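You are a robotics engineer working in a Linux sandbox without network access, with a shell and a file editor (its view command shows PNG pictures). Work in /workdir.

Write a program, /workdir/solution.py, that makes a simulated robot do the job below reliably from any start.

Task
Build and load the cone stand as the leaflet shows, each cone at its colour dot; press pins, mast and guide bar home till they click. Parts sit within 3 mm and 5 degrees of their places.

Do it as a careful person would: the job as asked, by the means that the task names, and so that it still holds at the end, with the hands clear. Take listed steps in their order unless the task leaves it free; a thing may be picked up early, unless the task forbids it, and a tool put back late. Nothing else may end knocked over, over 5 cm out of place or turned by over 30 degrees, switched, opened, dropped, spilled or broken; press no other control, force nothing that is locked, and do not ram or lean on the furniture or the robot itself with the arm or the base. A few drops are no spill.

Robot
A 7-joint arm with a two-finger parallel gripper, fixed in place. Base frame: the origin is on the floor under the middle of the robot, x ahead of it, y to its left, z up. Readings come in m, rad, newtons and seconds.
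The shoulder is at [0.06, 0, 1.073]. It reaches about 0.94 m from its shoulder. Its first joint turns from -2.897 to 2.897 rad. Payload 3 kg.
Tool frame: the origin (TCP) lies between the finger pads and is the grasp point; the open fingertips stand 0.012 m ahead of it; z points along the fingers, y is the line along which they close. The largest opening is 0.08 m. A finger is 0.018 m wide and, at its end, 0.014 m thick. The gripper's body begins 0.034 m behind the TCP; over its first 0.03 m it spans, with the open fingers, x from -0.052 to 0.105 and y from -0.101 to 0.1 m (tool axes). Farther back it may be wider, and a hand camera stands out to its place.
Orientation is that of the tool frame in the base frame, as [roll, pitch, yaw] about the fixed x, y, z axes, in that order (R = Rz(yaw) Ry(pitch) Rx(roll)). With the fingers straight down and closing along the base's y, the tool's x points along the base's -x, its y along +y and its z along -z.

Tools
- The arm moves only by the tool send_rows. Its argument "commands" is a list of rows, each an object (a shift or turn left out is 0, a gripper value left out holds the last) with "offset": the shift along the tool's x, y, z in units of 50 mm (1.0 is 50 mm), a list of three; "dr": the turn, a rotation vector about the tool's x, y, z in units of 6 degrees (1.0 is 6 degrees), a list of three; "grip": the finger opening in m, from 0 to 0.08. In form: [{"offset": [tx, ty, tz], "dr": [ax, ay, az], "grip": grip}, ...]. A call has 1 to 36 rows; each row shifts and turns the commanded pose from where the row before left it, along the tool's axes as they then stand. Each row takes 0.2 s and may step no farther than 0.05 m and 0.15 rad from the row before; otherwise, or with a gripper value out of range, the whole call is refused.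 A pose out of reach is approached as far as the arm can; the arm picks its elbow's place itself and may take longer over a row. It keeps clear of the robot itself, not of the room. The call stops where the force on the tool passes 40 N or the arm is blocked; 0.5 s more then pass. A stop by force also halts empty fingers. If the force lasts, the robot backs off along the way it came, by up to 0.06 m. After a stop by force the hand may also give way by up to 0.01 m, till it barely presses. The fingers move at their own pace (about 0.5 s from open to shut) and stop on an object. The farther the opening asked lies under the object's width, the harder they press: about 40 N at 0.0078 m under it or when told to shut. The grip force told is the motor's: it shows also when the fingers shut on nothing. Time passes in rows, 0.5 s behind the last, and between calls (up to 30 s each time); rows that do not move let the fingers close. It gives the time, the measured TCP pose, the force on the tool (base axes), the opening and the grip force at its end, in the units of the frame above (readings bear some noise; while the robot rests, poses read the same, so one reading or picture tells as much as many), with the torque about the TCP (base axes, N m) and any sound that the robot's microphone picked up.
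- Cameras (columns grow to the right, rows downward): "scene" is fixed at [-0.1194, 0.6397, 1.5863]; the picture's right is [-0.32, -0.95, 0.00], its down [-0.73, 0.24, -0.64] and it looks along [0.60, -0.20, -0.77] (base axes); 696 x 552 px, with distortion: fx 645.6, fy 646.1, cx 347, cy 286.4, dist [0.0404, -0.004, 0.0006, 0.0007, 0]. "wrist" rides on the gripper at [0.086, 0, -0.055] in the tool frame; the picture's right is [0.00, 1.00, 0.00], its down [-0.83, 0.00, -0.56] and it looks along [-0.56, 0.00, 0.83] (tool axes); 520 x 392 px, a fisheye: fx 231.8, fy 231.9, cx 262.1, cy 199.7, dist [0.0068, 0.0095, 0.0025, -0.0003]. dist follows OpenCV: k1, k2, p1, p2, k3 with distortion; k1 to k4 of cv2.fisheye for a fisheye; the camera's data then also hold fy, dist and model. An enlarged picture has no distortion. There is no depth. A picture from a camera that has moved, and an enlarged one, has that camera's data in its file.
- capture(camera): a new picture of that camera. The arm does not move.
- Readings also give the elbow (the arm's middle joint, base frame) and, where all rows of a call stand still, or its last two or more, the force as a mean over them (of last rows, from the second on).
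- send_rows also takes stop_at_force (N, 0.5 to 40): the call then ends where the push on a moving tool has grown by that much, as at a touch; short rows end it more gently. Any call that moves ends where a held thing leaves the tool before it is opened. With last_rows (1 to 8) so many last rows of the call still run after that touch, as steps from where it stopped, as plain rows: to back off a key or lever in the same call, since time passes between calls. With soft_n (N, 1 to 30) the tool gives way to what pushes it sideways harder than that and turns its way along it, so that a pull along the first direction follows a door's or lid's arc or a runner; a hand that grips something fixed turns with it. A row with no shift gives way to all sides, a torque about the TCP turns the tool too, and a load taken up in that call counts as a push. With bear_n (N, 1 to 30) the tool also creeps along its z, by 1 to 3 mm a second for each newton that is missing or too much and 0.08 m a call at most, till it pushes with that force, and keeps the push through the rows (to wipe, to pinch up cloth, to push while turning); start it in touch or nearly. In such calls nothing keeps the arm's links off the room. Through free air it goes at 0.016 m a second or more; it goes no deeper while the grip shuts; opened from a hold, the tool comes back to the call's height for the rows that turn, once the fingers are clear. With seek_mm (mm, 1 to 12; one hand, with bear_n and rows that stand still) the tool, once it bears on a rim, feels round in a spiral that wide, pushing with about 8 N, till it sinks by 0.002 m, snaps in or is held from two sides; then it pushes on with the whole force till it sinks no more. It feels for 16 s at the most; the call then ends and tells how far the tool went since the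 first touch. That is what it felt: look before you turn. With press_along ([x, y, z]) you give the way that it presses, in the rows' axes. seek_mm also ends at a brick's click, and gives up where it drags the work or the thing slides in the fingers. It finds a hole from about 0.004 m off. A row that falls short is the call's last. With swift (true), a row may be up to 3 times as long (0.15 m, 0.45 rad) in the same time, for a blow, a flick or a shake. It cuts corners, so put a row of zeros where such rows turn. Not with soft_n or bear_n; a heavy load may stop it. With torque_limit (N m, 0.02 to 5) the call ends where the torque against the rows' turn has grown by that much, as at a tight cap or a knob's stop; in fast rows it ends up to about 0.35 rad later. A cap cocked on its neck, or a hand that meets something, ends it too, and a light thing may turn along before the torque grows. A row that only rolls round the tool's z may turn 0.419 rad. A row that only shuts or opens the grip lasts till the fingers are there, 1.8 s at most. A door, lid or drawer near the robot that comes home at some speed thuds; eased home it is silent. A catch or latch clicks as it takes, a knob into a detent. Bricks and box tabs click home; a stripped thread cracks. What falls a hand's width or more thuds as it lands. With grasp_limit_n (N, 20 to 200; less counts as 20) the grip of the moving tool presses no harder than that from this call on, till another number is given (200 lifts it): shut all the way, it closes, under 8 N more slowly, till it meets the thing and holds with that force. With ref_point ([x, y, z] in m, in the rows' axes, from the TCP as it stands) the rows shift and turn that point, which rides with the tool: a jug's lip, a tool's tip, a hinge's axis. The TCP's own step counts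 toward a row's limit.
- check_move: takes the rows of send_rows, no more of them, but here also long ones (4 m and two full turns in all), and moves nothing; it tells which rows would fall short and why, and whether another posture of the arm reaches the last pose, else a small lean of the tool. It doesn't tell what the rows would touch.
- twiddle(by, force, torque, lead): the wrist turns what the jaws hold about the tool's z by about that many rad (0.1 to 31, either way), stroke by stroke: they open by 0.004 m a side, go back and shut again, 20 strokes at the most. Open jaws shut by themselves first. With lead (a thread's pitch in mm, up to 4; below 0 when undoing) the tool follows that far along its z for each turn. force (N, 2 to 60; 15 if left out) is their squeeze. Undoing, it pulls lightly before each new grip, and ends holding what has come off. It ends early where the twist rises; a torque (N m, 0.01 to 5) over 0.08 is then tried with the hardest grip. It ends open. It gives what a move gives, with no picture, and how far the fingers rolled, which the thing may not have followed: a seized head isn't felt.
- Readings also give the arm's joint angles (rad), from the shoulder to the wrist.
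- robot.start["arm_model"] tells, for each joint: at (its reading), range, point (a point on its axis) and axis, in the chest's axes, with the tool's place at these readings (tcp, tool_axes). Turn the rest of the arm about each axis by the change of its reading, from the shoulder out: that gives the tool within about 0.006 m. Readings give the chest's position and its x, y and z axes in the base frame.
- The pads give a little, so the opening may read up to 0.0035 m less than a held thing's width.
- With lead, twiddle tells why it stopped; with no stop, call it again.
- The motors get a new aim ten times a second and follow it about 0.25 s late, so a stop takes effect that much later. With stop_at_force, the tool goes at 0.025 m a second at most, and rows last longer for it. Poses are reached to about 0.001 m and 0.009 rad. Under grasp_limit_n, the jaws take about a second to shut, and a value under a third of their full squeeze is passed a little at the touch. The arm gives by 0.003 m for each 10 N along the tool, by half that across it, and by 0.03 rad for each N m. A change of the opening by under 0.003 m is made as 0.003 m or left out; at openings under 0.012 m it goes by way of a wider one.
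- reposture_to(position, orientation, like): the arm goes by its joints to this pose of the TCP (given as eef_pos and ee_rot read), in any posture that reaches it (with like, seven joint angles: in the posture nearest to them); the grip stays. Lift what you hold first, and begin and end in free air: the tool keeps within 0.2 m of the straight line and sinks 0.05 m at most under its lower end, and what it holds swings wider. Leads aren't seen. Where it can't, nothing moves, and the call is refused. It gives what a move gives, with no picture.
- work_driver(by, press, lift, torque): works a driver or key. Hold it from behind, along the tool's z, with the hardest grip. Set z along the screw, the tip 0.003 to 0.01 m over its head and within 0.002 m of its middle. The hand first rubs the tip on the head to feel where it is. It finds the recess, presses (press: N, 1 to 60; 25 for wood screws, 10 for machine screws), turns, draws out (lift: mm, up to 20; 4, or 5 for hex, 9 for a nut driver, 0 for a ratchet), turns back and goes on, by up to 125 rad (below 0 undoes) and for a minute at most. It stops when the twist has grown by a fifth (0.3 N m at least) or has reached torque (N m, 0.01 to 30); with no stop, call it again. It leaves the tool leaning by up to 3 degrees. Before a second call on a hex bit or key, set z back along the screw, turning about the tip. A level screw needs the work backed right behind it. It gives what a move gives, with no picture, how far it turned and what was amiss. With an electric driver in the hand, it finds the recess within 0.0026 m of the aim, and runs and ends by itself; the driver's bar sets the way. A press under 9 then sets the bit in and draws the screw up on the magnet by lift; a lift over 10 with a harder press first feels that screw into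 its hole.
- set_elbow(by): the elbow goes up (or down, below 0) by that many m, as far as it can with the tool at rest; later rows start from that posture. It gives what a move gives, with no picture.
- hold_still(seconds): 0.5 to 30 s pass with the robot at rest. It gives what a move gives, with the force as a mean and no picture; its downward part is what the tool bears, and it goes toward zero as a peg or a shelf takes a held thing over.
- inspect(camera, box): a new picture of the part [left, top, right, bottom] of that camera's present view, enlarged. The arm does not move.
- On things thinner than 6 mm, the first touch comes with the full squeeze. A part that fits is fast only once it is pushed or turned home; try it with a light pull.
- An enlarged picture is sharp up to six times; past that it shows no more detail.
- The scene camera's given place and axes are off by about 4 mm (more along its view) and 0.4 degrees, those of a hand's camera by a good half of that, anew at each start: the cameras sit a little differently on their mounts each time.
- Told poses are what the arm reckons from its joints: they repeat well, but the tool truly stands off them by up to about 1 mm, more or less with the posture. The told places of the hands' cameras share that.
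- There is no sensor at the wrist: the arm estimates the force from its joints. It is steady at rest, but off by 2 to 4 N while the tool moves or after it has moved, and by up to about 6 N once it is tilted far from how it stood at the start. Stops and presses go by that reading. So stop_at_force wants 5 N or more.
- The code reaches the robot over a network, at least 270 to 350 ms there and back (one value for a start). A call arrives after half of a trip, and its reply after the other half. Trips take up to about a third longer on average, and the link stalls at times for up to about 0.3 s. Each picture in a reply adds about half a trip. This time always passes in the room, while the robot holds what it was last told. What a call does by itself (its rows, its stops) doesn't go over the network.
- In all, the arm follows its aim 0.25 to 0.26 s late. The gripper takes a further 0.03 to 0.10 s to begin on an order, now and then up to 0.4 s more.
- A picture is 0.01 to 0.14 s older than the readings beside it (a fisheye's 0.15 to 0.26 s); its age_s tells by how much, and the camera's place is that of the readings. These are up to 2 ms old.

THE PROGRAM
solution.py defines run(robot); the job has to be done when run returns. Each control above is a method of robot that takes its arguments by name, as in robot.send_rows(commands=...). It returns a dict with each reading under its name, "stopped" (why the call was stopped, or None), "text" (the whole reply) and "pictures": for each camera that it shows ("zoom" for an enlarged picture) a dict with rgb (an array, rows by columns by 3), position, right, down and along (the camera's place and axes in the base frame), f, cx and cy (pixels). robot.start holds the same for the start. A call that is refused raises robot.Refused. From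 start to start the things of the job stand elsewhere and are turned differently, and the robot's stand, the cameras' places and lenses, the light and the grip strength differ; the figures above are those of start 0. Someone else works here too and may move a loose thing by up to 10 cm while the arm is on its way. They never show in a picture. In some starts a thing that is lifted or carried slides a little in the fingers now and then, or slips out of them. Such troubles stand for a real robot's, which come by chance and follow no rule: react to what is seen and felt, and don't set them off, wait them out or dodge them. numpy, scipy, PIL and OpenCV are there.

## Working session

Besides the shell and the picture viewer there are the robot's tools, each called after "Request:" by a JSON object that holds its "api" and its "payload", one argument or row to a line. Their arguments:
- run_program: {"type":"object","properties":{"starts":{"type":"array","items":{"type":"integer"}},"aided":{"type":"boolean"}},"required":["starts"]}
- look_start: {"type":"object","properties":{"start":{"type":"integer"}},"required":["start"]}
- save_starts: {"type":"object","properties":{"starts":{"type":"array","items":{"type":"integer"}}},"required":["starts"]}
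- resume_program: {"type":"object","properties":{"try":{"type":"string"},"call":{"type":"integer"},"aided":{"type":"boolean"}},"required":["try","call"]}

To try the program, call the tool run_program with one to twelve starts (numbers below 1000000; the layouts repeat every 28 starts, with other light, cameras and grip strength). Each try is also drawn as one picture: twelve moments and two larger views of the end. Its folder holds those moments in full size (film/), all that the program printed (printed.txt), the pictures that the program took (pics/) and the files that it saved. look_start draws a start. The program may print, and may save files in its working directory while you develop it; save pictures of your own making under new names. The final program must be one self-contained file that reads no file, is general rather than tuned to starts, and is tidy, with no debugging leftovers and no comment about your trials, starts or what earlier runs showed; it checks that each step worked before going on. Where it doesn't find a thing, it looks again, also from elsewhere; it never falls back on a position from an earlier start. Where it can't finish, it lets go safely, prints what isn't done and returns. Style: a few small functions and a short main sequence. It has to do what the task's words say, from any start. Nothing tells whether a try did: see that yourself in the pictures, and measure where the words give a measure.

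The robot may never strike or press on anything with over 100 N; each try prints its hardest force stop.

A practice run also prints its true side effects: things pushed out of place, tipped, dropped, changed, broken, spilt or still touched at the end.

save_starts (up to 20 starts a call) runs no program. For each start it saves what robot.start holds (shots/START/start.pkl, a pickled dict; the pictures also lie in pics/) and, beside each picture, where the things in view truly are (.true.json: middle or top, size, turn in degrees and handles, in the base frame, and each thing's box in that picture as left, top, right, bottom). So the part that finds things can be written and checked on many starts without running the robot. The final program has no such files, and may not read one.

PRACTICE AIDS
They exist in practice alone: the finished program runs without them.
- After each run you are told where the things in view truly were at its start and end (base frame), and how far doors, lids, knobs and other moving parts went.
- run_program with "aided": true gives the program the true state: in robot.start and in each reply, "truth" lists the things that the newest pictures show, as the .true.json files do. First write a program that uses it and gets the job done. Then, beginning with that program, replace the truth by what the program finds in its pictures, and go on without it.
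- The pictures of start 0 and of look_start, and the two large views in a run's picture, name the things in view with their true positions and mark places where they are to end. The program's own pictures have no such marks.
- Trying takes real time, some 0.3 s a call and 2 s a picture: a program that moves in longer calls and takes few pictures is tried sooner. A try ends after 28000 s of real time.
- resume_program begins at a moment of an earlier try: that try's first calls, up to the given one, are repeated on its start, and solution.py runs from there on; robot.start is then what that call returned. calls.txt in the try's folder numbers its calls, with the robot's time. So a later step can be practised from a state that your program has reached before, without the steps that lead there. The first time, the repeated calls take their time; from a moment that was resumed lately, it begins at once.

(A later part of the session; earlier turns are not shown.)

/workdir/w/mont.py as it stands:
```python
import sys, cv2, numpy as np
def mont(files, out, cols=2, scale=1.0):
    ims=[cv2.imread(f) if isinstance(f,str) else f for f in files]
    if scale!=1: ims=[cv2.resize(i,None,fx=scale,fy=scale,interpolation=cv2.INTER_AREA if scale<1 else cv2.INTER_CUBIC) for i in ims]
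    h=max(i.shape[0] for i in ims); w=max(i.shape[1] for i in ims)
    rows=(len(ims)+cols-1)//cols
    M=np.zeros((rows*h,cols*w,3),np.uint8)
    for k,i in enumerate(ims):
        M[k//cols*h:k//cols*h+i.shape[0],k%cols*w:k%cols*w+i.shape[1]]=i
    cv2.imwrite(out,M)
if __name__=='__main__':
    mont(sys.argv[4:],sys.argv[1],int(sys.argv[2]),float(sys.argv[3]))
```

```bash
cd /workdir; cat src/85_bench*; cat w/dbg.py w/inj.py w/dev.py
```

```text
# ---------------------------------------------------------------- keeping track of the table

# Places over the base from which the whole board is seen: x and y in mm, and the hand's yaw and tilt in degrees.
STATIONS = [(-150, 20, 15, 0), (-280, -90, 65, 0), (-90, -100, 90, 10), (100, -110, 90, 20), (290, -90, 115, 0),
            (150, 20, 200, 0)]
PERCH = Pose((0, -0.13, 0.3), facing(90 * DEG))
COUNTS = {PIN: 4, PAD: 4, HOLDER: 4, **dict.fromkeys(CONES, 1), MAST: 1, BAR: 1}
HOMES = {PIN: RACK, PAD: PEGS, MAST: [STAND]}


class Bench:
    """Knows where the base, the loose and the fitted parts and the furniture are, and steers the arm among them."""

    def __init__(self, robot):
        self.arm, self.loose, self.furniture = Arm(robot), [], np.zeros((0, 3))
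        self.base = self.stations = self.posts = self.first_sight = None
        self.leaflet, self.fitted = [], {}  # all jobs in order, each a kind of part and its post, and the parts fitted
        self.load = self.origin = None  # what the fingers hold, in the tool's frame, and the pose where they took it
        self.suspects = []  # where the part in work may be if something goes wrong

    @property
    def jobs(self):
        return [job for job in self.leaflet if job not in self.fitted]

    @property
    def parts(self):
        return [*self.loose, *self.fitted.values()]

    def relief(self, planned=(), without=()):
        parts = [*planned, *(part for part in self.parts if part not in without)]
        return Relief(self.base, np.concatenate([self.base(FIXTURES), self.furniture, *(part.skin for part in parts)]))

    def target(self, kind, post):
        """A part as it is to end on a post: one of the holes or the socket.  A cone does not lean with its pin."""
        post = self.posts[post]
        return Part(kind, Pose(post.p, self.base.R if kind in CONES else post.R) @ Pose(Z * kind.seat))

    def missing(self, kind):
        return COUNTS[kind] - sum(part.kind is kind for part in self.parts)

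    def possible(self, part):
        """Whether a part can be there: neither beyond the table's edge nor in the leaflet or the basket."""
        buried = Relief(self.base, self.furniture).lift(part.skin, 0)
        return self.base.inv(part.middle)[1] > TABLE_EDGE and buried < 12 * MM

    def travel(self, goal, **options):
        """Loads are carried low; the empty hand stays over the height of any loose part.  Felt can seem lost and not be."""
        arm = self.arm
        body, floor = (np.r_[hand(arm.opening), self.load.skin], TABLE) if self.load else (hand(0.08), 0.1)
        if arm.askew and not self.load and arm.go(*route(arm.joints, self.relief(), arm.pose, self.base @ PERCH, body, floor)):
            arm.straighten()
        for _ in range(4):
            if arm.go(*route(arm.joints, self.relief(), arm.pose, goal, body, floor), **options):
                return
            if not (self.load and "left the tool" in str(arm.reading["stopped"]) and arm.holds(self.load.kind)):
                break
        raise Trouble("the arm was stopped on its way")

    def side_looks(self, part, pose):
        """Close pictures of a part from beside a tool pose.  They add what one line of sight does not tell."""
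        sides = [pose @ Pose(Y * side) for side in (-0.07, 0.07)]
        station = best_pose(self.arm.joints, self.relief([part]), sides, hand(0.08) + 15 * MM * Z, 0.1).pose
        if station is None:
            return []
        self.travel(station)
        return self.arm.looks(part)

    def tour(self):
        for station in self.stations:
            self.travel(station, grip=0.08)
            yield

    def measure(self, guess):
        """Measure the base and the camera's mount from several sides; the wide pictures, or None if it is not there."""
        self.base, sightings, views = guess, [], []
        self.stations = [guess @ Pose(np.array([x, y, 250]) * MM, facing(yaw * DEG, tilt * DEG))
                         for x, y, yaw, tilt in STATIONS]
        for _ in self.tour():
            views.append(self.arm.look())
            close = self.arm.look(guess(grid((-0.14, 0.14), (-0.05, 0.02), [0])))
            sightings += [(close, found[1]) for found in [find_marks(close, guess.p[2])] if found]
        if len(sightings) < 3:
            return None
        self.base, self.arm.mount, error = measure_base(guess, sightings)
        note("base", self.base.p * 1e3, len(sightings), error * 1e3)
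        for view in views:
            view.pose = view.told.nudged(self.arm.mount)
        return views if error < 1.5 * MM else None

    def take_stock(self):
        """Find the base, the furniture and the parts, and list the jobs."""
        views = next(filter(None, map(self.measure, base_guesses(self.arm))), None)
        if not views:
            raise Trouble("the base is not to be found")
        keep("survey", views, self.base)
        volume, ground = Volume(self.base, views), self.relief()
        self.furniture, self.first_sight = volume.furniture(), volume.tints
        self.posts = [self.base @ Pose(place) for place in (*HOLES, SOCKET)]
        self.leaflet = [(kind, post) for kinds in ([PIN] * 4, [PAD] * 4, [HOLDER] * 4, volume.cones_by_dots())
                        for post, kind in enumerate(kinds)] + [(MAST, 4), (BAR, 4)]
        for kind, count in COUNTS.items():
            homes = [Part(kind, self.base @ Pose(home)) for home in HOMES.get(kind, [])]
            guesses = volume.guesses(kind, count + 1) if kind.colour else []
            self.loose += list(filter(self.possible, find(homes, guesses, views, ground)))[:count]
        note("stock", *map(tell, self.loose))
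        if any(map(self.missing, COUNTS)):
            self.search()

    def strike_off(self, views):
        """Forget the parts that are in doubt or that wide pictures no longer show where they were, and return them."""
        def quality(part):
            return refit(part, views, (1.5, 1), (1, 1), 0.4 * MM)[1]

        gone = [part for part in self.loose if part not in self.suspects and not convincing(part, quality(part))]
        self.loose = [part for part in self.loose if part not in self.suspects + gone]
        topmost = {post: (kind, post) for kind, post in self.fitted}.values()
        pulled = [job for job in topmost if job[0].sunk and quality(self.fitted[job]) < 0.09]
        return self.suspects + gone + [self.fitted.pop(job) for job in pulled]

    def search(self):
        """Look over the table again, and then closely at each place where a missing part may be."""
        views = [self.arm.look() for _ in self.tour()]
        keep("survey", views, self.base, self.loose, list(self.fitted.values()), self.suspects)
        guesses = self.strike_off(views)
        for view, part in itertools.product(views, self.parts):
            view.hide(part.skin)
        volume = Volume(self.base, views, self.first_sight)
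        for kind in filter(self.missing, COUNTS):
            count = self.missing(kind) + 2
            more = volume.rods(kind, count) if kind.thin else volume.guesses(kind, count, (0, BOARD, TABLE))
            guesses += filter(self.possible, more)
        close = zip(*[[self.arm.look(guess.skin) for guess in guesses] for _ in self.tour()])
        close = list(close)
        keep("close", guesses, close)
        found = [(*recognise(guess, views, guess.kind.sure), views) for guess, views in zip(guesses, close)]
        found = [(self.trust(part, quality, volume), end_for_end(part, views)) for part, quality, views in found]
        note("found", *[f"\n      {tell(guess)} -> {tell(part)} {quality:.2f}" for guess, (quality, part) in zip(guesses, found)])
        for trust, part in sorted(found, key=lambda one: -one[0]):
            known = any(same_place(part, other) for other in self.parts)
            if trust > 0.3 * part.kind.clear and self.missing(part.kind) and self.possible(part) and not known:
                self.loose.append(levelled(part, self.base))

    def trust(self, part, quality, volume):
        """Any straight edge can pass for a thin part: the bar has to fit well, a fallen rod to be new and rest on something."""
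        if part.kind is BAR:
            return quality - 0.22
        if not part.kind.thin or abs(part.pose.axis[2]) > 0.995:
            return quality
        buried = Relief(self.base, self.base(FIXTURES)).lift(part.middle[None], 0) > 2 * MM
        resting = not buried and self.relief().lift(part.core, 0) > -part.kind.width - MM
        return 1.2 * quality * volume.newness(part) * resting




import pickle, traceback
np.set_printoptions(precision=1,suppress=True,linewidth=200)
_N=[0]; _B=[None]; _DROP=[None]; _RNG=[None]; _LEFT=[0]
_INJECT={}; _MOST=0
def note(*a):
    with open('notes.txt','a') as f: print(f'[{_N[0]}]',*[round(x,4) if isinstance(x,float) else x for x in a],file=f)
def tell(p):
    b=_B[0].base
    return p.kind.name[:4].strip()+'(%.0f,%.0f,%.0f|%.0f^%.0f)'%(*b.inv(p.middle)*1e3,angle(p.pose.axis,Z)/DEG,np.arctan2(*(b.R.T@p.pose.R@p.kind.long_way)[1::-1])/DEG)
def _cold(x):
    if isinstance(x,View): return ('view',dict(x.__dict__,told=(x.told.p,x.told.R),pose=(x.pose.p,x.pose.R),blurs={},rgb=cv2.imencode('.png',x.rgb)[1],hidden=np.packbits(x.hidden),shape=x.hidden.shape))
    if isinstance(x,Pose): return ('pose',(x.p,x.R))
    if isinstance(x,Part): return ('part',(x.kind.name,x.pose.p,x.pose.R))
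    if isinstance(x,(list,tuple)): return ('list',[_cold(y) for y in x])
    return ('raw',x)
def keep(tag,*a):
    with open('log.pkl','ab') as f: pickle.dump((tag,_N[0],_cold(a)),f)
_init=Bench.__init__
def _new(s,r): _init(s,r); _B[0]=s
Bench.__init__=_new
_pick=pick
def pick(bench,part,grasp):
    _DROP[0]=None
    if not _pick(bench,part,grasp): return False
    if _LEFT[0]>0 and _RNG[0].random()<_INJECT.get(part.kind.name.split()[-1],0): _DROP[0]=int(_RNG[0].integers(2,12)); _LEFT[0]-=1
    return True
class _Spy:
    def __init__(s,r): s.r=r; s.start=r.start; s.Refused=r.Refused
    def __getattr__(s,name):
        def call(**k):
            drop=name=='send_rows' and _DROP[0] is not None
            if drop:
                rows=[dict(r) for r in k['commands']]; i=min(_DROP[0],len(rows)-1); _DROP[0]=None
                rows[i]['grip']=min(_B[0].arm.opening+0.014,0.08); k=dict(commands=rows[:i+2]); note('  INJECT',i,'of',len(rows))
            r=getattr(s.r,name)(**k); _N[0]+=1
            if drop: r=dict(r,stopped='injected',gripper_force=0.0)
            if r.get('stopped') and 'as was asked' not in r['stopped']: note('  STOPPED',r['stopped'][:200])
            if r.get('heard'): note('  HEARD',r['heard'])
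            for key in r:
                if 'reach' in key: note('  REACH',key,r[key])
            if 'joint angles' in r: keep('q',name,list(r['joint angles']),list(r['eef_pos']),list(r['ee_rot']),r['gripper_width'],r['gripper_force'],r['time_s'])
            if r.get('truth'): keep('truth',str(r['truth']))
            return r
        return call
_advance=advance
def advance(b):
    keep('state',b.loose,list(b.fitted.values()),[(k.name,i) for k,i in b.jobs],b.posts,b.arm.mount,b.base,b.stations,b.arm.offset,b.arm.pose,b.arm.clicked,b.suspects)
    return _advance(b)
_stock=Bench.take_stock
def _take(b):
    _stock(b); keep('start',{k:v for k,v in b.arm.robot.start.items() if k!='truth'},b.furniture)
Bench.take_stock=_take
_SEED=[0]
_run=run
def run(robot):
    _RNG[0]=np.random.default_rng(int(robot.start['pictures']['wrist']['rgb'].sum())+_SEED[0]); _LEFT[0]=_MOST
    try: _run(_Spy(robot))
    except Exception: print(traceback.format_exc()[-900:])
_INJECT=dict(pin=0.1,pad=0.08,holder=0.08,cone=0.2,mast=0.7,bar=0.3); _MOST=3
import glob,pickle,sys,json,time
sys.path.insert(0,'/workdir/w')
from mont import mont
for _f in sorted(glob.glob('/workdir/src/[0-9]*.py')): exec(compile(open(_f).read(),_f,'exec'))
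np.set_printoptions(precision=4,suppress=True,linewidth=170)
def draw(view,items,scale=1):
    im=cv2.resize(view.rgb[...,::-1],None,fx=scale,fy=scale,interpolation=cv2.INTER_CUBIC).copy()
    for it in items:
        edges,pose=it[:2]; col=it[2] if len(it)>2 else (0,255,0)
        at,n=outline(edges,pose,view)
        for u in (view.pixels(at)+0.5)*scale-0.5: cv2.circle(im,tuple(np.round(u*16).astype(int).tolist()),10,col,-1,cv2.LINE_AA,4)
    return im
def thaw(d):
    v=View.__new__(View); v.__dict__.update(d); v.told=Pose(*d['told']); v.pose=v.told; v.blurs={}; return v
def survey(n,run='009'):
    D=pickle.load(open(f'runs/{run}_start{n}/log.pkl','rb'))
    V={t:thaw(d) for t,d,w in D['log']}; guess=Pose(*D['base'])
    S=[(v,m[1]) for t,v in V.items() if t.startswith('base') for m in [find_marks(v,0.77)] if m]
    base,mount,err=measure_base(guess,S)
    for v in V.values():
        v.pose=v.told.nudged(mount)
        if v.model=='fisheye':
            r,c=np.indices(v.hidden.shape); v.hidden[np.hypot(c-v.centre[0],r-v.centre[1])>1.08*v.f[0]]=1
        for b in [PALM,*fingers(0.08)]: v.hide((v.told@LENS.inv)(b))
    return V,base,mount,err,S
def truth(n):
    T=json.load(open(f'shots/{n%28}/pics/000_scene.true.json'))['things']+json.load(open(f'shots/{n%28}/pics/000_wrist.true.json'))['things']
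    return list({tuple(t['centre']):t for t in T}.values())
KINDS={k.name:k for k in COUNTS}
def note(*a): print(*a)
def keep(*a): pass
BASE=[None]
def tell(p): return p.kind.name[:4].strip()+'(%.0f,%.0f,%.0f|%.0f^%.0f)'%(*BASE[0].inv(p.middle)*1e3,angle(p.pose.axis,Z)/DEG,np.arctan2(*(BASE[0].R.T@p.pose.R@p.kind.long_way)[1::-1])/DEG)
def _warm(x):
    t,d=x
    if t=='view':
        v=View.__new__(View); v.__dict__.update(d); v.told=Pose(*d['told']); v.pose=Pose(*d['pose']); v.rgb=cv2.imdecode(d['rgb'],1); v.hidden=np.unpackbits(d['hidden'])[:d['shape'][0]*d['shape'][1]].reshape(d['shape']); v.blurs={}; return v
    if t=='pose': return Pose(*d)
    if t=='part': return Part(KINDS[d[0]],Pose(*d[1:]))
    if t=='list': return [_warm(y) for y in d]
    return d
def log(run,tags=None):
    f=open(glob.glob(f'runs/{run}/log.pkl')[0],'rb')
    while True:
        try: t,n,a=pickle.load(f)
        except EOFError: return
        if tags is None or t in tags: yield (t,n,*_warm(a))
def realign(old,view):
    """an old picture as if taken from the place of a new one (for logs whose stations differ)"""
    rows, cols = np.indices(view.hidden.shape)
    flat=(np.stack([cols,rows],-1)-view.centre)/view.f
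    t=np.linalg.norm(flat,axis=-1,keepdims=True)
    ray=np.concatenate([np.sinc(t/np.pi)*flat,np.cos(t)],-1)@view.pose.R.T
    pts=view.pose.p+ray*np.clip((0.76-view.pose.p[2])/np.minimum(ray[...,2:],-0.2),0,1)
    return lambda im: sample(im,np.stack([cols,rows],-1)+old.pixels(pts)-view.pixels(pts))
def true_at(run,n,base):
    T={}
    for t,m,s in log(run,['truth']):
        if n-13<=m<=n:
            for th in eval(s): T[th['name'],tuple(np.round(np.array(th['centre'])/0.004))]=th
    return [(th['name'],base.inv(th['centre'])*1e3,th.get('tilt')) for th in T.values()]
def fitted_at(run,n): return [b for t,m,v,a,b in log(run,['check']) if m<=n]
```

```bash
cd /workdir; cat src/90_job*
```

```text
# ---------------------------------------------------------------- handling one part

TOUCH = 8  # newtons


def pinch(arm, kind):
    """Shut the fingers on a part; the tool's pose.  Felt would pinch its peg, so it is held lightly and lifted at once."""
    down, tool, up = arm.pose, arm.measured, arm.pose.shifted(Z * 17 * MM)
    for opening in kind.squeezes:
        if not arm.follow([arm.pose, arm.pose, up, up], grip=opening, grasp_limit_n=20):
            arm.go(up, grip=opening)
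        if arm.holds(kind):
            return tool
        note("  EMPTY", arm.opening)
        arm.grip(kind.opening)
        arm.ease(down, stop_at_force=TOUCH)
    if not kind.squeezes:
        arm.grip(0)
    if not arm.holds(kind):
        raise Trouble("the fingers shut on nothing")
    return arm.measured


def sight(bench, part, above):
    """The part as close pictures show it: from over it and, where that leaves doubt, from the side too."""
    arm, kind = bench.arm, part.kind
    bench.travel(above, grip=kind.opening)
    views = arm.looks(part)
    seen, quality = refit(part, views, (3, 0.7), (1.5, 2), tries=6)
    if kind is BAR or quality < 0.8 * kind.clear:
        note("doubt", f"q {quality:.2f}")
        views += bench.side_looks(part, above)
        bench.travel(above)
        guesses = [part, recognise(seen, views, kind.sure)[0] if kind is BAR else seen]
        seen, quality = fittest(refit(guess, views, (4, 4), (2, 2), tries=6) for guess in guesses)
    note("pick", f"q {quality:.2f}", bench.base.inv.R @ (seen.middle - part.middle) * 1e3, angle(seen.pose.axis, part.pose.axis) / DEG)
    keep("pick", views, part, seen)
    if quality < 0.2:
        raise Trouble("it is no longer where it was")
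    return seen if part.upright else end_for_end(seen, views)


def pick(bench, part, grasp):
    """Look again at a part and take it; False if it is too far from where it was thought to be for this grasp."""
    arm, kind = bench.arm, part.kind
    note("PICK", tell(part), f"cost {grasp.cost:.2f} rise {grasp.rise * 1e3:.0f}", round(yaw_of((bench.base.inv @ grasp.pose).R) / DEG), round(angle(grasp.pose.axis, -Z) / DEG))
    rise = part.skin[:, 2].max() + 20 * MM - grasp.pose(np.concatenate(fingers(kind.opening)))[:, 2].min()
    seen = sight(bench, part, grasp.pose.shifted(Z * rise))
    if np.linalg.norm(seen.core - part.core, axis=1).max() > 6 * MM:
        note("REPLAN", tell(seen))
        part.pose = seen.pose
        return False
    goal = (grasp.pose.shifted(seen.middle - part.middle) if kind.round and part.upright
            else seen.pose @ part.pose.inv @ grasp.pose) @ Pose(-arm.centre)
    arm.go(Pose((*goal.p[:2], arm.pose.p[2]), goal.R))
    arm.go(goal.shifted(-Z * 3 * MM * (kind.thin and grasp.rise > 8 * MM)), stop_at_force=TOUCH)
    if arm.measured.p[2] > goal.p[2] + 2.5 * MM:
        raise Trouble("the fingers met something")
    tool = pinch(arm, kind)
    note("grip", arm.opening, arm.reading["gripper_force"], (tool.p - goal.p) * 1e3)
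    end = min(seen.ends, key=lambda one: np.linalg.norm(one.pose(Z * kind.grips[0][0]) - tool.p))
    bench.loose.remove(part)
    bench.load, bench.origin = Part(kind, squared(Part(kind, tool.inv @ end.pose)).pose.shifted(arm.centre)), tool
    return True


def in_hand(arm, load):
    """The load as pictures show it in the fingers, where it may have slid or turned."""
    kind, sway, pivot = load.kind, 6 if load.kind.round else 2.5, Pose(load.pose(Z * load.pose.inv.p[2]))
    if not arm.holds(kind):
        raise Trouble("it has slipped from the fingers")

    def shown(pose, views):
        """How much of the outline is in sight.  A pose must not win by hiding most of it behind the hand."""
        return 1 + sum(len(outline(kind.shape, pose, view)[0]) for view in views)

    def near(pose, views, sway, tries):
        """Neither the size of squashed felt nor the look along the guide bar tells how far off they are."""
        blind = kind is PAD or kind is BAR and abs(load.pose.R[1, 0]) < 0.5
        frame = arm.pose @ Pose(pivot.p, turn(Y * np.arctan(load.pose.axis[0] / load.pose.axis[2]) * blind))
        turns = (1.5, sway, 0) if kind.round else (0.3, sway, 0.5)
        pose, quality = fit(kind.held or kind.shape, pose, views, frame, (0.1 if blind else 1.5, 0.5, 3), turns, tries=tries)
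        return pose, quality * min(1.1 * shown(pose, views) / shown(arm.pose @ load.pose, views), 1) ** 2

    def closely(pose):
        """A turn about the grip is hard to see, so it is only believed if it fits clearly better than a slide."""
        views, grip = arm.looks(Part(kind, pose)), load.pose.inv(pivot.p)
        keep("hand", views, Part(kind, arm.pose @ load.pose), Part(kind, pose))
        slid = near(Pose(pose(grip), arm.pose.R @ load.pose.R) @ Pose(-grip), views, 0.4, 8)
        turned = near(pose, views, sway, 8)
        return turned if turned[1] > slid[1] + 0.05 else slid

    pose, quality = closely(arm.pose @ load.pose)
    q0 = quality
    if quality < 0.8 * kind.clear:
        steps, tilts = np.arange(-10, 11, 5) * MM, np.arange(-60, 61, 2 * sway) * DEG
        slips = [arm.pose @ pivot.nudged(slip) @ pivot.inv @ load.pose
                 for slip in np.r_[grid(steps, [0], steps, [0], [0], [0]), grid([0], [0], steps[1:], [0], tilts, [0])]]
        wide = [arm.look(np.concatenate([slip(kind.shape.at[::20]) for slip in slips]))]
        pose, quality = fittest([(pose, quality), closely(fittest(near(slip, wide, sway, 0) for slip in slips)[0])])
    new = Part(kind, arm.pose.inv @ pose)
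    note("hand", f"q {q0:.2f} {quality:.2f}", (new.pose(Z * load.pose.inv.p[2]) - load.pose(Z * load.pose.inv.p[2])) * 1e3, (new.pose.p - load.pose.p) * 1e3, Rotation.from_matrix(new.pose.R @ load.pose.R.T).as_rotvec() / DEG, arm.opening, arm.reading["gripper_force"])
    if quality < kind.clear / 3:
        raise Trouble("it is not to be seen in the fingers")
    if kind is PIN and quality > 0.8 * kind.clear:
        arm.centre = new.pose(Z * new.pose.inv.p[2]) * Y
    return new


def hover(bench, seat, height):
    """Carry the load to some height over its seat and see how it sits in the fingers; the plan to release it."""
    for _ in range(3):
        planned, release = bench.load, plan_release(bench.arm.joints, bench.relief(), bench.load, seat, 6 * MM)
        if release.pose is None:
            raise Trouble("there is no room to set it down")
        bench.travel(release.pose.shifted(seat.pose.axis * height * seat.upright + Z * (20 * MM - release.rise * bool(height))))
        bench.load = in_hand(bench.arm, planned)
        if angle(planned.pose.axis, bench.load.pose.axis) < 6 * DEG:
            return release
    raise Trouble("it keeps turning in the fingers")


def aligned(tool, load, target):
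    """The tool pose, turned as little as can be, that brings the load to the target."""
    now = tool @ load.pose
    R = swing(now.axis, target.pose.axis) @ now.R
    if not load.kind.round:
        R = max((target.pose.R @ spin.R for spin in load.kind.spins), key=lambda other: np.trace(other.T @ R))
    return Pose(target.pose.p, R) @ load.pose.inv


def held_well(load):
    """Whether the fingers close on a part's axis, rather than holding it by their very tips."""
    return np.linalg.norm(load.pose.inv.p[:2]) < 6 * MM


def insert(bench, target):
    """Line the load up over the target by sight and lower it with a light touch; the tool's pose once it is in."""
    arm, kind, up = bench.arm, target.kind, target.pose.axis
    entry = kind.entry - kind.seat
    for reach in (3, 5, 7):
        rise = hover(bench, target, entry).rise
        seated, arm.clicked = aligned(arm.pose, bench.load, target), False
        arm.settle(seated.shifted(up * (entry + 8 * MM)))
        arm.ease(seated.shifted(up * (rise or -2 * MM)), stop_at_force=TOUCH)
        if kind is not PAD and abs(arm.measured.p[2] - seated.p[2] - entry) < 3 * MM:
            arm.feel(-up, reach)
            note("seek", arm.reading["stopped"])
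        note("down", f"{(arm.measured.p[2] - seated.p[2]) * 1e3:.1f} of {rise * 1e3:.1f}", (bench.base.inv.R @ (arm.measured(bench.load.pose.p) - target.pose.p))[:2] * 1e3, arm.reading["ft_force"], arm.clicked, round(yaw_of((bench.base.inv @ seated).R) / DEG), round(angle(seated.axis, -Z) / DEG))
        if arm.measured.p[2] - seated.p[2] < kind.slide + (12 if held_well(bench.load) else 7) * MM:
            return Pose(arm.measured.p, seated.R)
    raise Trouble("it does not go in")


def press(arm, seated):
    """Push down harder and harder, making up for how the arm bends, till it clicks."""
    for _ in range(9):
        straight = Pose((*seated.p[:2], arm.measured.p[2]), seated.R)
        gave = arm.go((straight @ arm.measured.inv @ arm.pose).shifted(-Z * 3 * MM))
        note("press", (arm.measured.p - seated.p) * 1e3, arm.reading["ft_force"], arm.clicked)
        if arm.clicked or not gave:
            break
    arm.go(Pose((*seated.p[:2], arm.measured.p[2]), seated.R))


def let_go(bench):
    """Ease the grip so that the part can settle, open and lift clear.  From the guide bar the fingers draw back first."""
    arm, kind = bench.arm, bench.load.kind
    for opening in (arm.opening + 4 * MM, max(kind.opening, arm.opening + 0.01)):
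        arm.grip(min(opening, 0.08))
    bench.load = None
    back = arm.pose.shifted(-arm.pose.axis * 0.03 * (kind is BAR))
    arm.go(back, Pose((*back.p[:2], arm.pose.p[2] + 0.06), back.R))


def check(bench, target):
    """See where the part that was just let go at the target has come to rest."""
    views = [bench.arm.look(target.skin)]
    if target.kind is MAST and target.planted:
        views += bench.side_looks(target, bench.arm.pose)
    seen, quality = refit(target, views, (0.3 if target.planted else 2, 1), (2, 2), tries=6)
    note("check", f"q {quality:.2f}", bench.base.inv.R @ (seen.pose.p - target.pose.p) * 1e3, bench.base.inv.R @ seen.pose.axis / DEG)
    keep("check", views, target, seen)
    if quality < 0.2:
        raise Trouble("it is not where it was put")
    if target.planted and not bench.arm.clicked:
        seen = end_for_end(seen, views)
    bench.loose.append(seen)
    bench.suspects = [seen]
    return seen


def fit_part(bench, part, grasp, target):
    """Take a part to its target.  One that is held by the very fingertips is left to be pressed with a new grip."""
    bench.suspects = [part, target]
    if not pick(bench, part, grasp):
        return
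    seated = insert(bench, target)
    if part.kind.clicks and held_well(bench.load):
        press(bench.arm, seated)
    let_go(bench)
    if not check(bench, target).sits_at(target) and (bench.arm.clicked or not part.kind.clicks):
        raise Trouble("it does not sit right")


def move_part(bench, part, grasp, spot):
    """Take a part to a free spot and lower it till it touches."""
    arm = bench.arm
    bench.suspects = [part, spot]
    if not pick(bench, part, grasp):
        return
    rise = hover(bench, spot, 0).rise
    down = aligned(arm.pose, bench.load, spot).shifted(Z * max(rise - 4 * MM, -2 * MM))
    arm.go(down.shifted(Z * 20 * MM))
    arm.go(down, stop_at_force=TOUCH)
    arm.go(arm.measured)
    let_go(bench)
    check(bench, spot)
    bench.loose[-1] = levelled(bench.loose[-1], bench.base)


def put_back(bench):
    """If the fingers still hold something, lower it where it was taken and let go."""
    arm = bench.arm
    if bench.load and arm.holds(bench.load.kind):
        with suppress(Trouble):
            bench.travel(bench.origin.shifted(Z * 35 * MM))
        arm.go(Pose((*arm.pose.p[:2], bench.origin.p[2]), arm.pose.R), stop_at_force=TOUCH)
        let_go(bench)
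    bench.load = None


# ---------------------------------------------------------------- making room

AWKWARD = 13  # the cost from which a plan is only followed if there is no other


def easy(part):
    """The most that a plan for a part should cost."""
    return 2.8 if part.upright else AWKWARD


def due(bench, kind):
    """The targets of the jobs up to the first one for a kind of part."""
    return [bench.target(*job) for job in bench.jobs[:[kind for kind, _ in bench.jobs].index(kind) + 1]]


def onward(bench, part, place):
    """The grasp that would take a loose part from some place to its target, once that is due."""
    *earlier, target = due(bench, part.kind)
    return plan_grasp(bench.arm.joints, bench.relief([*earlier, place], without=[part]), place, target)


def within_reach(bench, part, without):
    """A tool pose that would lift a part from where it is if some others were gone."""
    relief = bench.relief([part], without)
    return next(filter(None, (plan_hold(bench.arm.joints, relief, hold).pose for hold in holds(part, part))), None)


def set_aside(bench, part, keep_clear=()):
    """Move a part to a free spot from which it can go on easily, standing if that can be done, or else into the open."""
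    relief, room, stopgaps = bench.relief(), bench.relief(due(bench, part.kind)[:-1], without=[part]), []
    for points in keep_clear:
        room.add(points)
    can_lie = not part.upright if part.kind is BAR else part.kind is not PAD
    for lying in itertools.compress((False, True), (not part.kind.sunk, can_lie)):
        spots = free_spots(room, part, lying)
        for count in (15, 15, 30, 30) if lying else (5, 10):
            plans = [(plan_grasp(bench.arm.joints, relief, part, spot), spot) for spot in itertools.islice(spots, count)]
            plans = [(onward(bench, part, spot).cost, grasp, spot) for grasp, spot in plans if grasp.pose]
            stopgaps += plans
            for cost, grasp, spot in sorted(plans, key=lambda plan: np.round(plan[0] + plan[1].cost / 2)):
                if cost < 0.9 * easy(spot):
                    move_part(bench, part, grasp, spot)
                    return True
    if stopgaps and not part.upright and not same_place(part, stopgaps[0][2]):
        move_part(bench, part, *stopgaps[0][1:])
        return True
    return False


def push(bench, part, start, end):
    """Push a part along with shut fingers, and see where it went."""
    arm, shift = bench.arm, end.p - start.p
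    bench.suspects = [part, Part(part.kind, part.pose.shifted(shift))]
    note("PUSH", tell(part), bench.base.inv.R @ shift * 1e3, (bench.base.inv @ start).p * 1e3, round(yaw_of((bench.base.inv @ start).R) / DEG), round(angle(start.axis, -Z) / DEG))
    bench.travel(start.shifted(Z * 0.04), grip=0)
    arm.look(part.skin)
    arm.settle(start.shifted(Z * 0.04))
    if arm.go(start, stop_at_force=TOUCH):
        arm.go(start.shifted(shift + unit(shift) * 7 * MM), stop_at_force=TOUCH)
    note("pushed", (bench.base.inv @ arm.measured).p * 1e3, arm.reading["stopped"])
    arm.go(arm.pose.shifted(Z * 0.03 - unit(shift) * 4 * MM))
    bench.search()


def plan_shove(bench, part, without):
    """The tool poses that push a part from a wall or a post and then take it.  What may roll is pushed lengthwise."""
    relief, along, flat = bench.relief(without=[part, *without]), unit((part.core[-1] - part.core[0]) * (1, 1, 0)), part.kind in (PAD, HOLDER)
    if part.lying or part.kind is BAR:
        ways = [sign * way for way in (bench.base.R[:, 0], along) if abs(way @ along) > 0.75 for sign in (1, -1)]
    else:
        ways = [bench.base.R @ turn(Z * bearing * DEG) @ X for bearing in range(0, 360 * flat, 45)]
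    inner = part.core[3:-3] if part.kind.thin else 0.85 * part.skin[::10] + 0.15 * part.middle
    for distance, way in itertools.product(np.arange(0.04, 0.3, 0.02), ways):
        moved = Part(part.kind, part.pose.shifted(way * distance))
        clear = relief.lift(np.concatenate(dotted(inner, inner + way * distance, 3 * MM)), 0) < 0
        level = abs(relief.lift(moved.middle[None], 0) - relief.lift(part.middle[None], 0)) < 2 * MM
        start = clear and level and plan_push(bench.arm.joints, relief, part, way * distance)
        grasp = start and within_reach(bench, moved, [part, *without])
        if grasp:
            return [start, start.shifted(way * distance), grasp]
    return []


def dig_out(bench, part):
    """Push a part to where it can be taken, or set aside the nearest loose part that keeps the hand from it."""
    poses, gone = plan_shove(bench, part, []), []
    if poses:
        push(bench, part, *poses[:2])
        return True
    for other in sorted(bench.loose, key=lambda other: np.linalg.norm(other.middle - part.middle))[1:13]:
        grasp = within_reach(bench, part, [*gone, other])
        poses = [grasp] * 2 if grasp else plan_shove(bench, part, [*gone, other])
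        if not poses:
            gone.append(other)
        elif set_aside(bench, other, [pose(hand(part.kind.opening)) for pose in poses + bench.arm.joints.line(*poses[:2])]):
            return True
    return False


def make_way(bench, parts):
    """Help on one of some parts that cannot go straight to their targets; False if there is no way to."""
    stuck = [part for part in parts if not within_reach(bench, part, [])]
    return any(set_aside(bench, part) for part in parts if part not in stuck) or any(dig_out(bench, part) for part in stuck)


# ---------------------------------------------------------------- the job

def book(bench, jobs):
    """Strike off a job whose part sits at its place and, where it has to, has clicked.  Note how pins and mast lean."""
    for part, (kind, post) in itertools.product(bench.loose, jobs):
        if part.sits_at(bench.target(kind, post)) and (bench.arm.clicked or not kind.clicks):
            bench.loose.remove(part)
            bench.fitted[kind, post], bench.arm.clicked = part, False
            if kind.sunk:
                foot, pose = bench.posts[post].p, max(part.ends, key=lambda end: end.pose.axis[2]).pose
                bench.posts[post] = Pose(foot, swing(pose.axis, pose(Z * kind.length) - foot) @ pose.R)
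            return True
    return False


def install(bench, jobs):
    """Work on the handiest of some jobs.  A part that has fallen on the base would be in the way, so it goes first."""
    targets, relief = [bench.target(*job) for job in jobs], bench.relief()
    parts = [part for part in bench.loose if part.kind in dict(jobs)]
    parts = [part for part in parts if (np.abs(bench.base.inv(part.core)[:, :2]) < (0.15, 0.03)).all(1).any()] or parts
    plans = [(part, plan_grasp(bench.arm.joints, relief, part, target), target) for part in parts
             for target in [min((one for one in targets if one.kind is part.kind), key=lambda one: not same_place(part, one))]]
    part, grasp, target = min(plans, key=lambda plan: plan[1].cost, default=(None, NO_CHOICE, None))
    if grasp.cost < AWKWARD or not make_way(bench, parts):
        if grasp.pose is None:
            bench.suspects = parts
            raise Trouble("it is not in sight and within reach")
        fit_part(bench, part, grasp, target)


def advance(bench):
    """Take one step; True if a job is done.  The cones and the mast would shut the guide bar in, so it is freed first."""
    jobs = [job for job in bench.jobs if job[0].shape is bench.jobs[0][0].shape]
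    if book(bench, jobs):
        return True
    bars = [part for part in bench.loose if part.kind is BAR and len(jobs) == 4 and jobs[0][0] in CONES]
    if not make_way(bench, [bar for bar in bars if onward(bench, bar, bar).cost > easy(bar)]):
        install(bench, jobs)
    return False


def do_next_job(bench):
    """Keep at it till one more part is fitted.  After any trouble the hand is emptied and the table searched."""
    troubles, upset = [], False
    for _ in range(25):
        try:
            if upset:
                put_back(bench)
                bench.search()
            upset = False
            if advance(bench):
                return
        except (Trouble, bench.arm.robot.Refused) as trouble:
            note("TROUBLE", trouble)
            troubles, upset = [*troubles, str(trouble)], True
            if len(troubles) > 9 or troubles.count(str(trouble)) > 4:
                break
    raise Trouble(f"{bench.jobs[0][0].name}: " + "; ".join(dict.fromkeys(troubles or ["it does not go home"])))


def run(robot):
    bench = Bench(robot)
    try:
        bench.take_stock()
        while bench.jobs:
            do_next_job(bench)
        bench.travel(bench.base @ PERCH)
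        print("The stand is built and loaded.")
    except Exception as trouble:
        note("END", traceback.format_exc())
        put_back(bench)
        print(f"Stopped ({trouble}). Not fitted:", ", ".join(kind.name for kind, _ in bench.jobs) or "see above")
```

```bash
cd /workdir; ls runs | tail -30; cat runs/045_start172/notes.txt | sed -n 1,400p | grep -v "felt(" | cut -c1-210 | sed -n 14,100p
```

```text
037_start115
037_start116
037_start118
037_start119
037_start121
037_start122
038_start122
039_start119
040_start119
041_start113
042_start140
042_start142
042_start143
042_start144
042_start145
042_start146
042_start147
042_start148
042_start151
042_start152
043_start152
044_start152
045_start168
045_start170
045_start172
045_start173
045_start174
045_start177
045_start178
045_start181
[40] grip 0.0079 36.0 [ 0.6 -0.1 -0.1]
[40]   INJECT 7 of 10
[41]   STOPPED injected
[41] TROUBLE the arm was stopped on its way
[95] found 
      pin(-135,-102,21|0^151) -> pin(-144,-116,-9|145^15) 0.06 
      pin(-39,0,27|0^0) -> pin(-43,13,38|21^105) 0.13 
      pin(-38,51,-1|62^-89) -> pin(-38,50,0|117^89) 0.69 
      pin(-12,-44,-3|89^180) -> pin(-26,-45,-0|92^-180) 0.00 
      pin(-42,-44,-2|85^-179) -> pin(-46,-45,-0|92^-1) 0.00
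[95] PICK pin(-38,50,-0|117^89) cost 4.11 rise 3 89 27
[97] doubt q 0.53
[100] pick q 0.57 [-0.2  1.5  0.1] 0.2773
[103] grip 0.0065 35.6 [-0.5 -0.2  0.1]
[107] hand q 0.52 0.52 [ 0.1  0.1 -0.2] [ 0.1  0.1 -0.6] [0.1 2.5 0.2] 0.0065 36.4
[114] check q 0.60 [0.4 0.5 0.5] [-0.2 57.3  0.1]
[114] PICK pin(-35,-102,21|0^150) cost 0.80 rise 0 120 0
[116] pick q 0.70 [-1.4  1.7  0.6] 1.6167
[119] grip 0.0079 35.7 [ 0.1  0.2 -0.3]
[121] hand q 0.71 0.71 [ 2.9  0.  -1.6] [ 3.2  0.  -1.6] [ 0.   0.2 -0. ] 0.0079 36.2
[126] down 4.3 of 0.0 [-0.2 -0.3] [-1.0, 0.3, -4.0] False 105 1
[127] press [ 0.1  0.2 -0. ] [-1.2, -0.3, 2.1] False
[128] press [ 0.8  0.9 -0.4] [-2.0, -0.6, 7.5] False
[129]   HEARD snap
[129] press [-0.1  0.1 -2.6] [-0.1, 0.5, 7.4] True
[134] check q 0.71 [-0.1 -0.2  0.9] [-0.4  1.4 57.3]
[134] PICK pin(15,-102,21|0^93) cost 0.80 rise 0 108 0
[136] pick q 0.71 [-1.1  1.8  0.4] 1.3927
[139] grip 0.0076 36.0 [ 0.4 -0.2  0.2]
[141] hand q 0.72 0.72 [ 1.8 -0.  -1.2] [ 2.3 -0.1 -1.2] [ 0.   0.4 -0. ] 0.0076 35.9
[146] down 2.8 of 0.0 [-0.2 -0.5] [0.6, 0.3, -5.2] False 105 1
[147] press [ 0.1  0.1 -0. ] [0.0, -0.6, 1.6] False
[148]   HEARD snap
[148] press [ 0.2 -0.1 -0.6] [-1.6, -1.9, 6.6] True
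[153] check q 0.71 [-0.2  0.1  1.7] [-0.3  0.8 57.3]
[153] PICK pin(240,-59,-18|90^90) cost 5.39 rise 13 90 40
[155] doubt q 0.26
[158] pick q 0.40 [-0.3  0.7  0.3] 0.1282
[161] grip 0.0065 36.4 [-0.5  0.  -2.4]
[162]   STOPPED stopped in row 11: the held thing left the tool; the commanded pose is now the measured one
[162]   HEARD thud
[162] TROUBLE the arm was stopped on its way
[208] found 
      pin(240,-59,-18|90^90) -> pin(228,-46,-19|90^104) 0.59 
      pin(117,0,28|0^0) -> pin(134,3,36|27^10) 0.04 
      pin(230,-44,-21|91^107) -> pin(228,-46,-19|90^105) 0.61 
      pin(-100,-187,-29|90^-180) -> pin(-95,-181,-32|90^179) 0.05
[208] PICK pin(228,-46,-18|90^105) cost 1.95 rise 11 105 10
[210] doubt q 0.41
[213] pick q 0.48 [-1.   0.   0.5] 0.5067
[216] grip 0.0065 35.9 [ 0.1 -0.4 -3. ]
[220] hand q 0.51 0.51 [0.3 0.1 0.2] [0.2 0.  0.5] [ 0.5 -0.2  0. ] 0.0065 35.9
[227] check q 0.52 [-0.5  0.3 -2.5] [-40.5 -40.5   2.4]
[227] PICK pin(-300,-60,-18|90^-135) cost 5.43 rise 13 -135 45
[229] doubt q 0.54
[232] pick q 0.63 [-0.7 -0.2  0.4] 0.1639
[235] grip 0.0068 35.8 [-0.3  0.5 -2.7]
[237] hand q 0.59 0.59 [-1.3  0.3  0.3] [-1.7  0.5  0.7] [-0.3 -0.4 -0. ] 0.0065 36.3
[243] seek None
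[243] down 13.1 of 0.0 [2.7 0.1] [-1.0, -0.7, 5.6] False 180 45
[245] hand q 0.59 0.59 [-4.  -0.6 -1. ] [-4.4 -0.5 -0.6] [-0.1 -0.4  0. ] 0.0065 35.5
[251] seek None
[251] down 13.3 of 0.0 [-0.   3.9] [-2.7, -1.5, 5.5] False 179 44
[253] hand q 0.59 0.59 [-2.2  0.1 -2.3] [-2.4  2.  -2.1] [-2.1 -0.2 -0. ] 0.0065 36.0
[256] seek None
[256] down 12.7 of 0.0 [-0.6  3.8] [-3.7, -1.5, 7.5] False 180 44
[256] TROUBLE it does not go in
[308] found 
      pin(-300,-60,-18|90^-135) -> pin(-307,-69,-19|89^44) 0.40 
      pin(117,0,28|0^0) -> pin(105,4,39|19^161) 0.03 
      pin(-316,-70,-25|76^30) -> pin(-307,-69,-19|89^44) 0.40 
      pin(-297,-83,-6|112^-166) -> pin(-307,-69,-19|90^44) 0.41
[308] PICK pin(-307,-69,-18|90^44) cost 3.80 rise 10 44 0
[310] doubt q 0.38
[313] pick q 0.39 [ 5.4  6.7 -2.8] 1.1407
[313] REPLAN pin(-301,-62,-21|90^45)
[313] TROUBLE it is not in sight and within reach
[353] found 
      pin(-301,-62,-21|90^45) -> pin(-307,-69,-19|90^44) 0.41 
      pin(-320,-71,-25|106^-153) -> pin(-307,-69,-19|89^44) 0.42 
      pin(-297,-82,-10|112^-163) -> pin(-307,-69,-19|90^44) 0.41
[353] PICK pin(-307,-69,-18|90^44) cost 3.80 rise 10 44 0
[355] doubt q 0.35
[358] pick q 0.37 [ 1.   3.  -1.1] 1.3027
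[358] REPLAN pin(-306,-66,-19|91^-136)
[358] PICK teal(-207,-49,33|0^0) cost 0.00 rise 0 122 0
[360] pick q 0.70 [-0.4 -0.1  0.6] 0.5461
```

```bash
cd /workdir; cat w/t72.py; echo; cat w/t75.py; echo; cat w/t76.py; echo; cat w/show.py; echo; cat w/mkres.py; echo; cat w/res.py
```

```text
exec(open('w/dev.py').read())
run,a,b=sys.argv[1],int(sys.argv[2]),int(sys.argv[3])
base=next(log(run,['state']))[7]
for x in log(run,['q','truth']):
    if a<=x[1]<=b:
        if x[0]=='q': 
            R=Rotation.from_euler('xyz',x[5]).as_matrix()
            print(x[1],x[2],np.round(base.inv(x[4])*1e3,1),np.round(base.inv.R@R[:,2]/DEG,1),x[6],x[7],x[8])
        else:
            for t in eval(x[2]):
                if 'bar' in t['name']: print('      ',np.round(base.inv(t['centre'])*1e3,1),t.get('tilt'))

exec(open('w/dev.py').read())
run,a,b,name=sys.argv[1],int(sys.argv[2]),int(sys.argv[3]),sys.argv[4]
base=next(log(run,['state']))[7]; BASE[0]=base
for x in log(run,['q','truth','hand']):
    if a<=x[1]<=b:
        if x[0]=='q': 
            R=Rotation.from_euler('xyz',x[5]).as_matrix()
            print(x[1],x[2],np.round(base.inv(x[4])*1e3,1),np.round(base.inv.R@R[:,2]/DEG,1),x[6],x[7],x[8])
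        elif x[0]=='hand': print(x[1],'   seen middle',np.round(base.inv(x[4].middle)*1e3,1),'foot',np.round(base.inv(x[4].pose.p)*1e3,1),np.round(base.inv.R@x[4].pose.axis/DEG,1),'| expected',np.round(base.inv(x[3].middle)*1e3,1))
        else:
            for t in eval(x[2]):
                if name in t['name'] and (name!='pin' or base.inv(t['centre'])[0]>90): print(x[1],'      true',np.round(base.inv(t['centre'])*1e3,1),t.get('tilt'),t.get('size'))

exec(open('w/dev.py').read())
run,a,b=sys.argv[1],int(sys.argv[2]),int(sys.argv[3])
base=next(log(run,['state']))[7]
for x in log(run,['truth']):
    if a<=x[1]<=b: print(x[1],[(t['name'][-8:],*np.round(base.inv(t['centre'])*1e3).astype(int).tolist()) for t in eval(x[2])])

# show.py RUN tags calls... : overlays (red = guess, green = fit)
exec(open('w/dev.py').read())
run,tags=sys.argv[1],sys.argv[2].split(','); calls=list(map(int,sys.argv[3:])); ims=[]
for t,n,vs,a,b in log(run,tags):
    if not calls or n in calls:
        im=draw(vs[0],[(a.kind.shape,a.pose,(0,0,255)),(b.kind.shape,b.pose)]); cv2.putText(im,f'{t} {n}',(5,20),0,0.7,(255,255,0),2); ims.append(im)
mont(ims,'w/a.png',3 if len(ims)<=6 else 4,1 if len(ims)<=6 else 0.8)

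# mkres.py RUN [CALL 'python'] : list the states, or build a resume program
import sys,pickle,base64,zlib,subprocess
f=open(f'runs/{sys.argv[1]}/log.pkl','rb'); L={}; S=[]
while True:
    try: t,n,a=pickle.load(f)
    except EOFError: break
    if t in('start','survey'): L.setdefault(t,a)
    if t=='state':
        S.append((n,len(a[1][2][1]),a[1][2][1][0][1][0][1][:4]))
        if len(sys.argv)>2 and n==int(sys.argv[2]): L[t]=a
if len(sys.argv)<3: print(*{n:f'{n}:{k}{c}' for n,c,k in S}.values()); sys.exit()
assert 'state' in L
open('w/_r.py','w').write(f"_CALL={sys.argv[2]}\n_BLOB={base64.b64encode(zlib.compress(pickle.dumps(L)))!r}\n"+(sys.argv[3] if len(sys.argv)>3 else '')+'\n')
subprocess.run(['./build.sh','w/dbg.py','w/res.py','w/_r.py'])


def _warm(x):
    t,d=x
    if t=='view':
        v=View.__new__(View); v.__dict__.update(d); v.told=Pose(*d['told']); v.pose=Pose(*d['pose']); v.rgb=cv2.imdecode(d['rgb'],1); v.hidden=np.unpackbits(d['hidden'])[:d['shape'][0]*d['shape'][1]].reshape(d['shape']); v.blurs={}; return v
    if t=='pose': return Pose(*d)
    if t=='part': return Part({k.name:k for k in COUNTS}[d[0]],Pose(*d[1:]))
    if t=='list': return [_warm(y) for y in d]
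    return d
def _jobs(b,fitted,jobs):
    K={k.name:k for k in COUNTS}; b.fitted={(p.kind,min(range(5),key=lambda i:np.linalg.norm(b.target(p.kind,i).middle-p.middle))):p for p in fitted}
    rank=lambda j:[PIN.shape is j[0].shape,j[0] is PAD,j[0] is HOLDER,j[0] in CONES,j[0] is MAST,j[0] is BAR].index(True)
    b.leaflet=sorted(list(b.fitted)+[(K[k],i) for k,i in jobs],key=rank)
def run(robot):
    import base64,zlib
    L={t:_warm(a) for t,a in pickle.loads(zlib.decompress(base64.b64decode(_BLOB))).items()}
    spy=_Spy(robot); spy.start=L['start'][0]; _N[0]=_CALL; _RNG[0]=np.random.default_rng(_SEED[0]); _LEFT[0]=_MOST
    def restore(b):
        b.loose,fitted,jobs,b.posts,b.arm.mount,b.base,b.stations,b.arm.offset,b.arm.pose,b.arm.clicked,b.suspects=L['state']
        _jobs(b,fitted,jobs); b.furniture=L['start'][1]
        views=L['survey'][0]; b.first_sight=[tints(v,b.base) for v in views]
        keep('survey',views,b.base); keep('start',*L['start'])
        b.arm.reading=robot.start if 'eef_pos' in robot.start else spy.hold_still(seconds=0.5)
        _HOOK(b)
    Bench.take_stock=restore
    try: _run(spy)
    except Exception: print(traceback.format_exc()[-900:])
def _HOOK(b): pass
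```

```bash
cd /workdir; python3 w/t75.py 045_start172 235 257 pin; python3 w/show.py 045_start172 hand 237 245 253
```

```text
235 send_rows [-324.6  -83.4   -7.7] [ 28.7  28.9 -40.3] 0.0068 35.8 463.2
236 send_rows [128.1  -0.6  96.1] [-40.4   0.4 -40.7] 0.0065 36.3 470.4
237    seen middle [117.    0.   62.5] foot [117.   0.  20.] [ 0.  -0.  57.3] | expected [116.6  -0.1  64.4]
238 send_rows [129.3   0.2  81.4] [-40.    0.4 -41. ] 0.0065 35.9 472.4
239 send_rows [129.4   0.1  81.5] [-40.    0.4 -41. ] 0.0065 35.6 473.7
240 send_rows [130.4  -0.7  82.2] [-40.4   0.4 -40.7] 0.0065 35.7 475.0
241 send_rows [129.5   0.1  81.3] [-40.    0.5 -41. ] 0.0065 36.7 476.4
242 send_rows [129.6   0.2  74.8] [-40.    0.4 -41. ] 0.0068 36.3 477.9
243 send_rows [132.6   0.1  71.7] [-40.2  -0.1 -40.9] 0.0065 35.7 495.4
244 send_rows [128.6  -1.5  90.5] [-40.1   0.4 -40.9] 0.0065 35.5 497.6
245    seen middle [117.    0.   62.5] foot [117.   0.  20.] [-0.   0.  57.3] | expected [116.2  -1.5  59.4]
246 send_rows [131.5  -0.2  77.8] [-39.8   0.9 -41.2] 0.0065 35.7 499.6
247 send_rows [131.6  -0.2  77.8] [-39.8   0.9 -41.2] 0.0065 36.2 500.9
248 send_rows [131.5  -1.4  78.8] [-39.8   0.2 -41.2] 0.0065 35.8 502.2
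249 send_rows [131.6  -0.5  77.8] [-39.8   0.9 -41.2] 0.0065 36.1 503.5
250 send_rows [131.3  -1.2  71.5] [-39.8   0.9 -41.2] 0.0065 36.2 505.1
251 send_rows [131.9   3.7  68.5] [-40.   -0.3 -41. ] 0.0065 36.0 522.6
252 send_rows [131.7  -0.1  86.9] [-39.6   0.7 -41.4] 0.0065 36.0 524.8
253    seen middle [117.    0.   62.5] foot [117.   0.  20.] [ 0.   0.  57.3] | expected [117.2   0.6  59.1]
254 send_rows [131.6  -0.1  75.5] [-39.7   1.4 -41.3] 0.0065 36.4 527.0
255 send_rows [131.4  -0.1  68.5] [-39.7   1.3 -41.3] 0.0065 36.3 528.5
256 send_rows [131.7   4.7  64.8] [-40.1  -0.3 -40.9] 0.0065 35.5 546.0
257 send_rows [-323.7  -85.6   20.1] [ 28.6  29.4 -40. ] 0.0065 36.2 553.2
```

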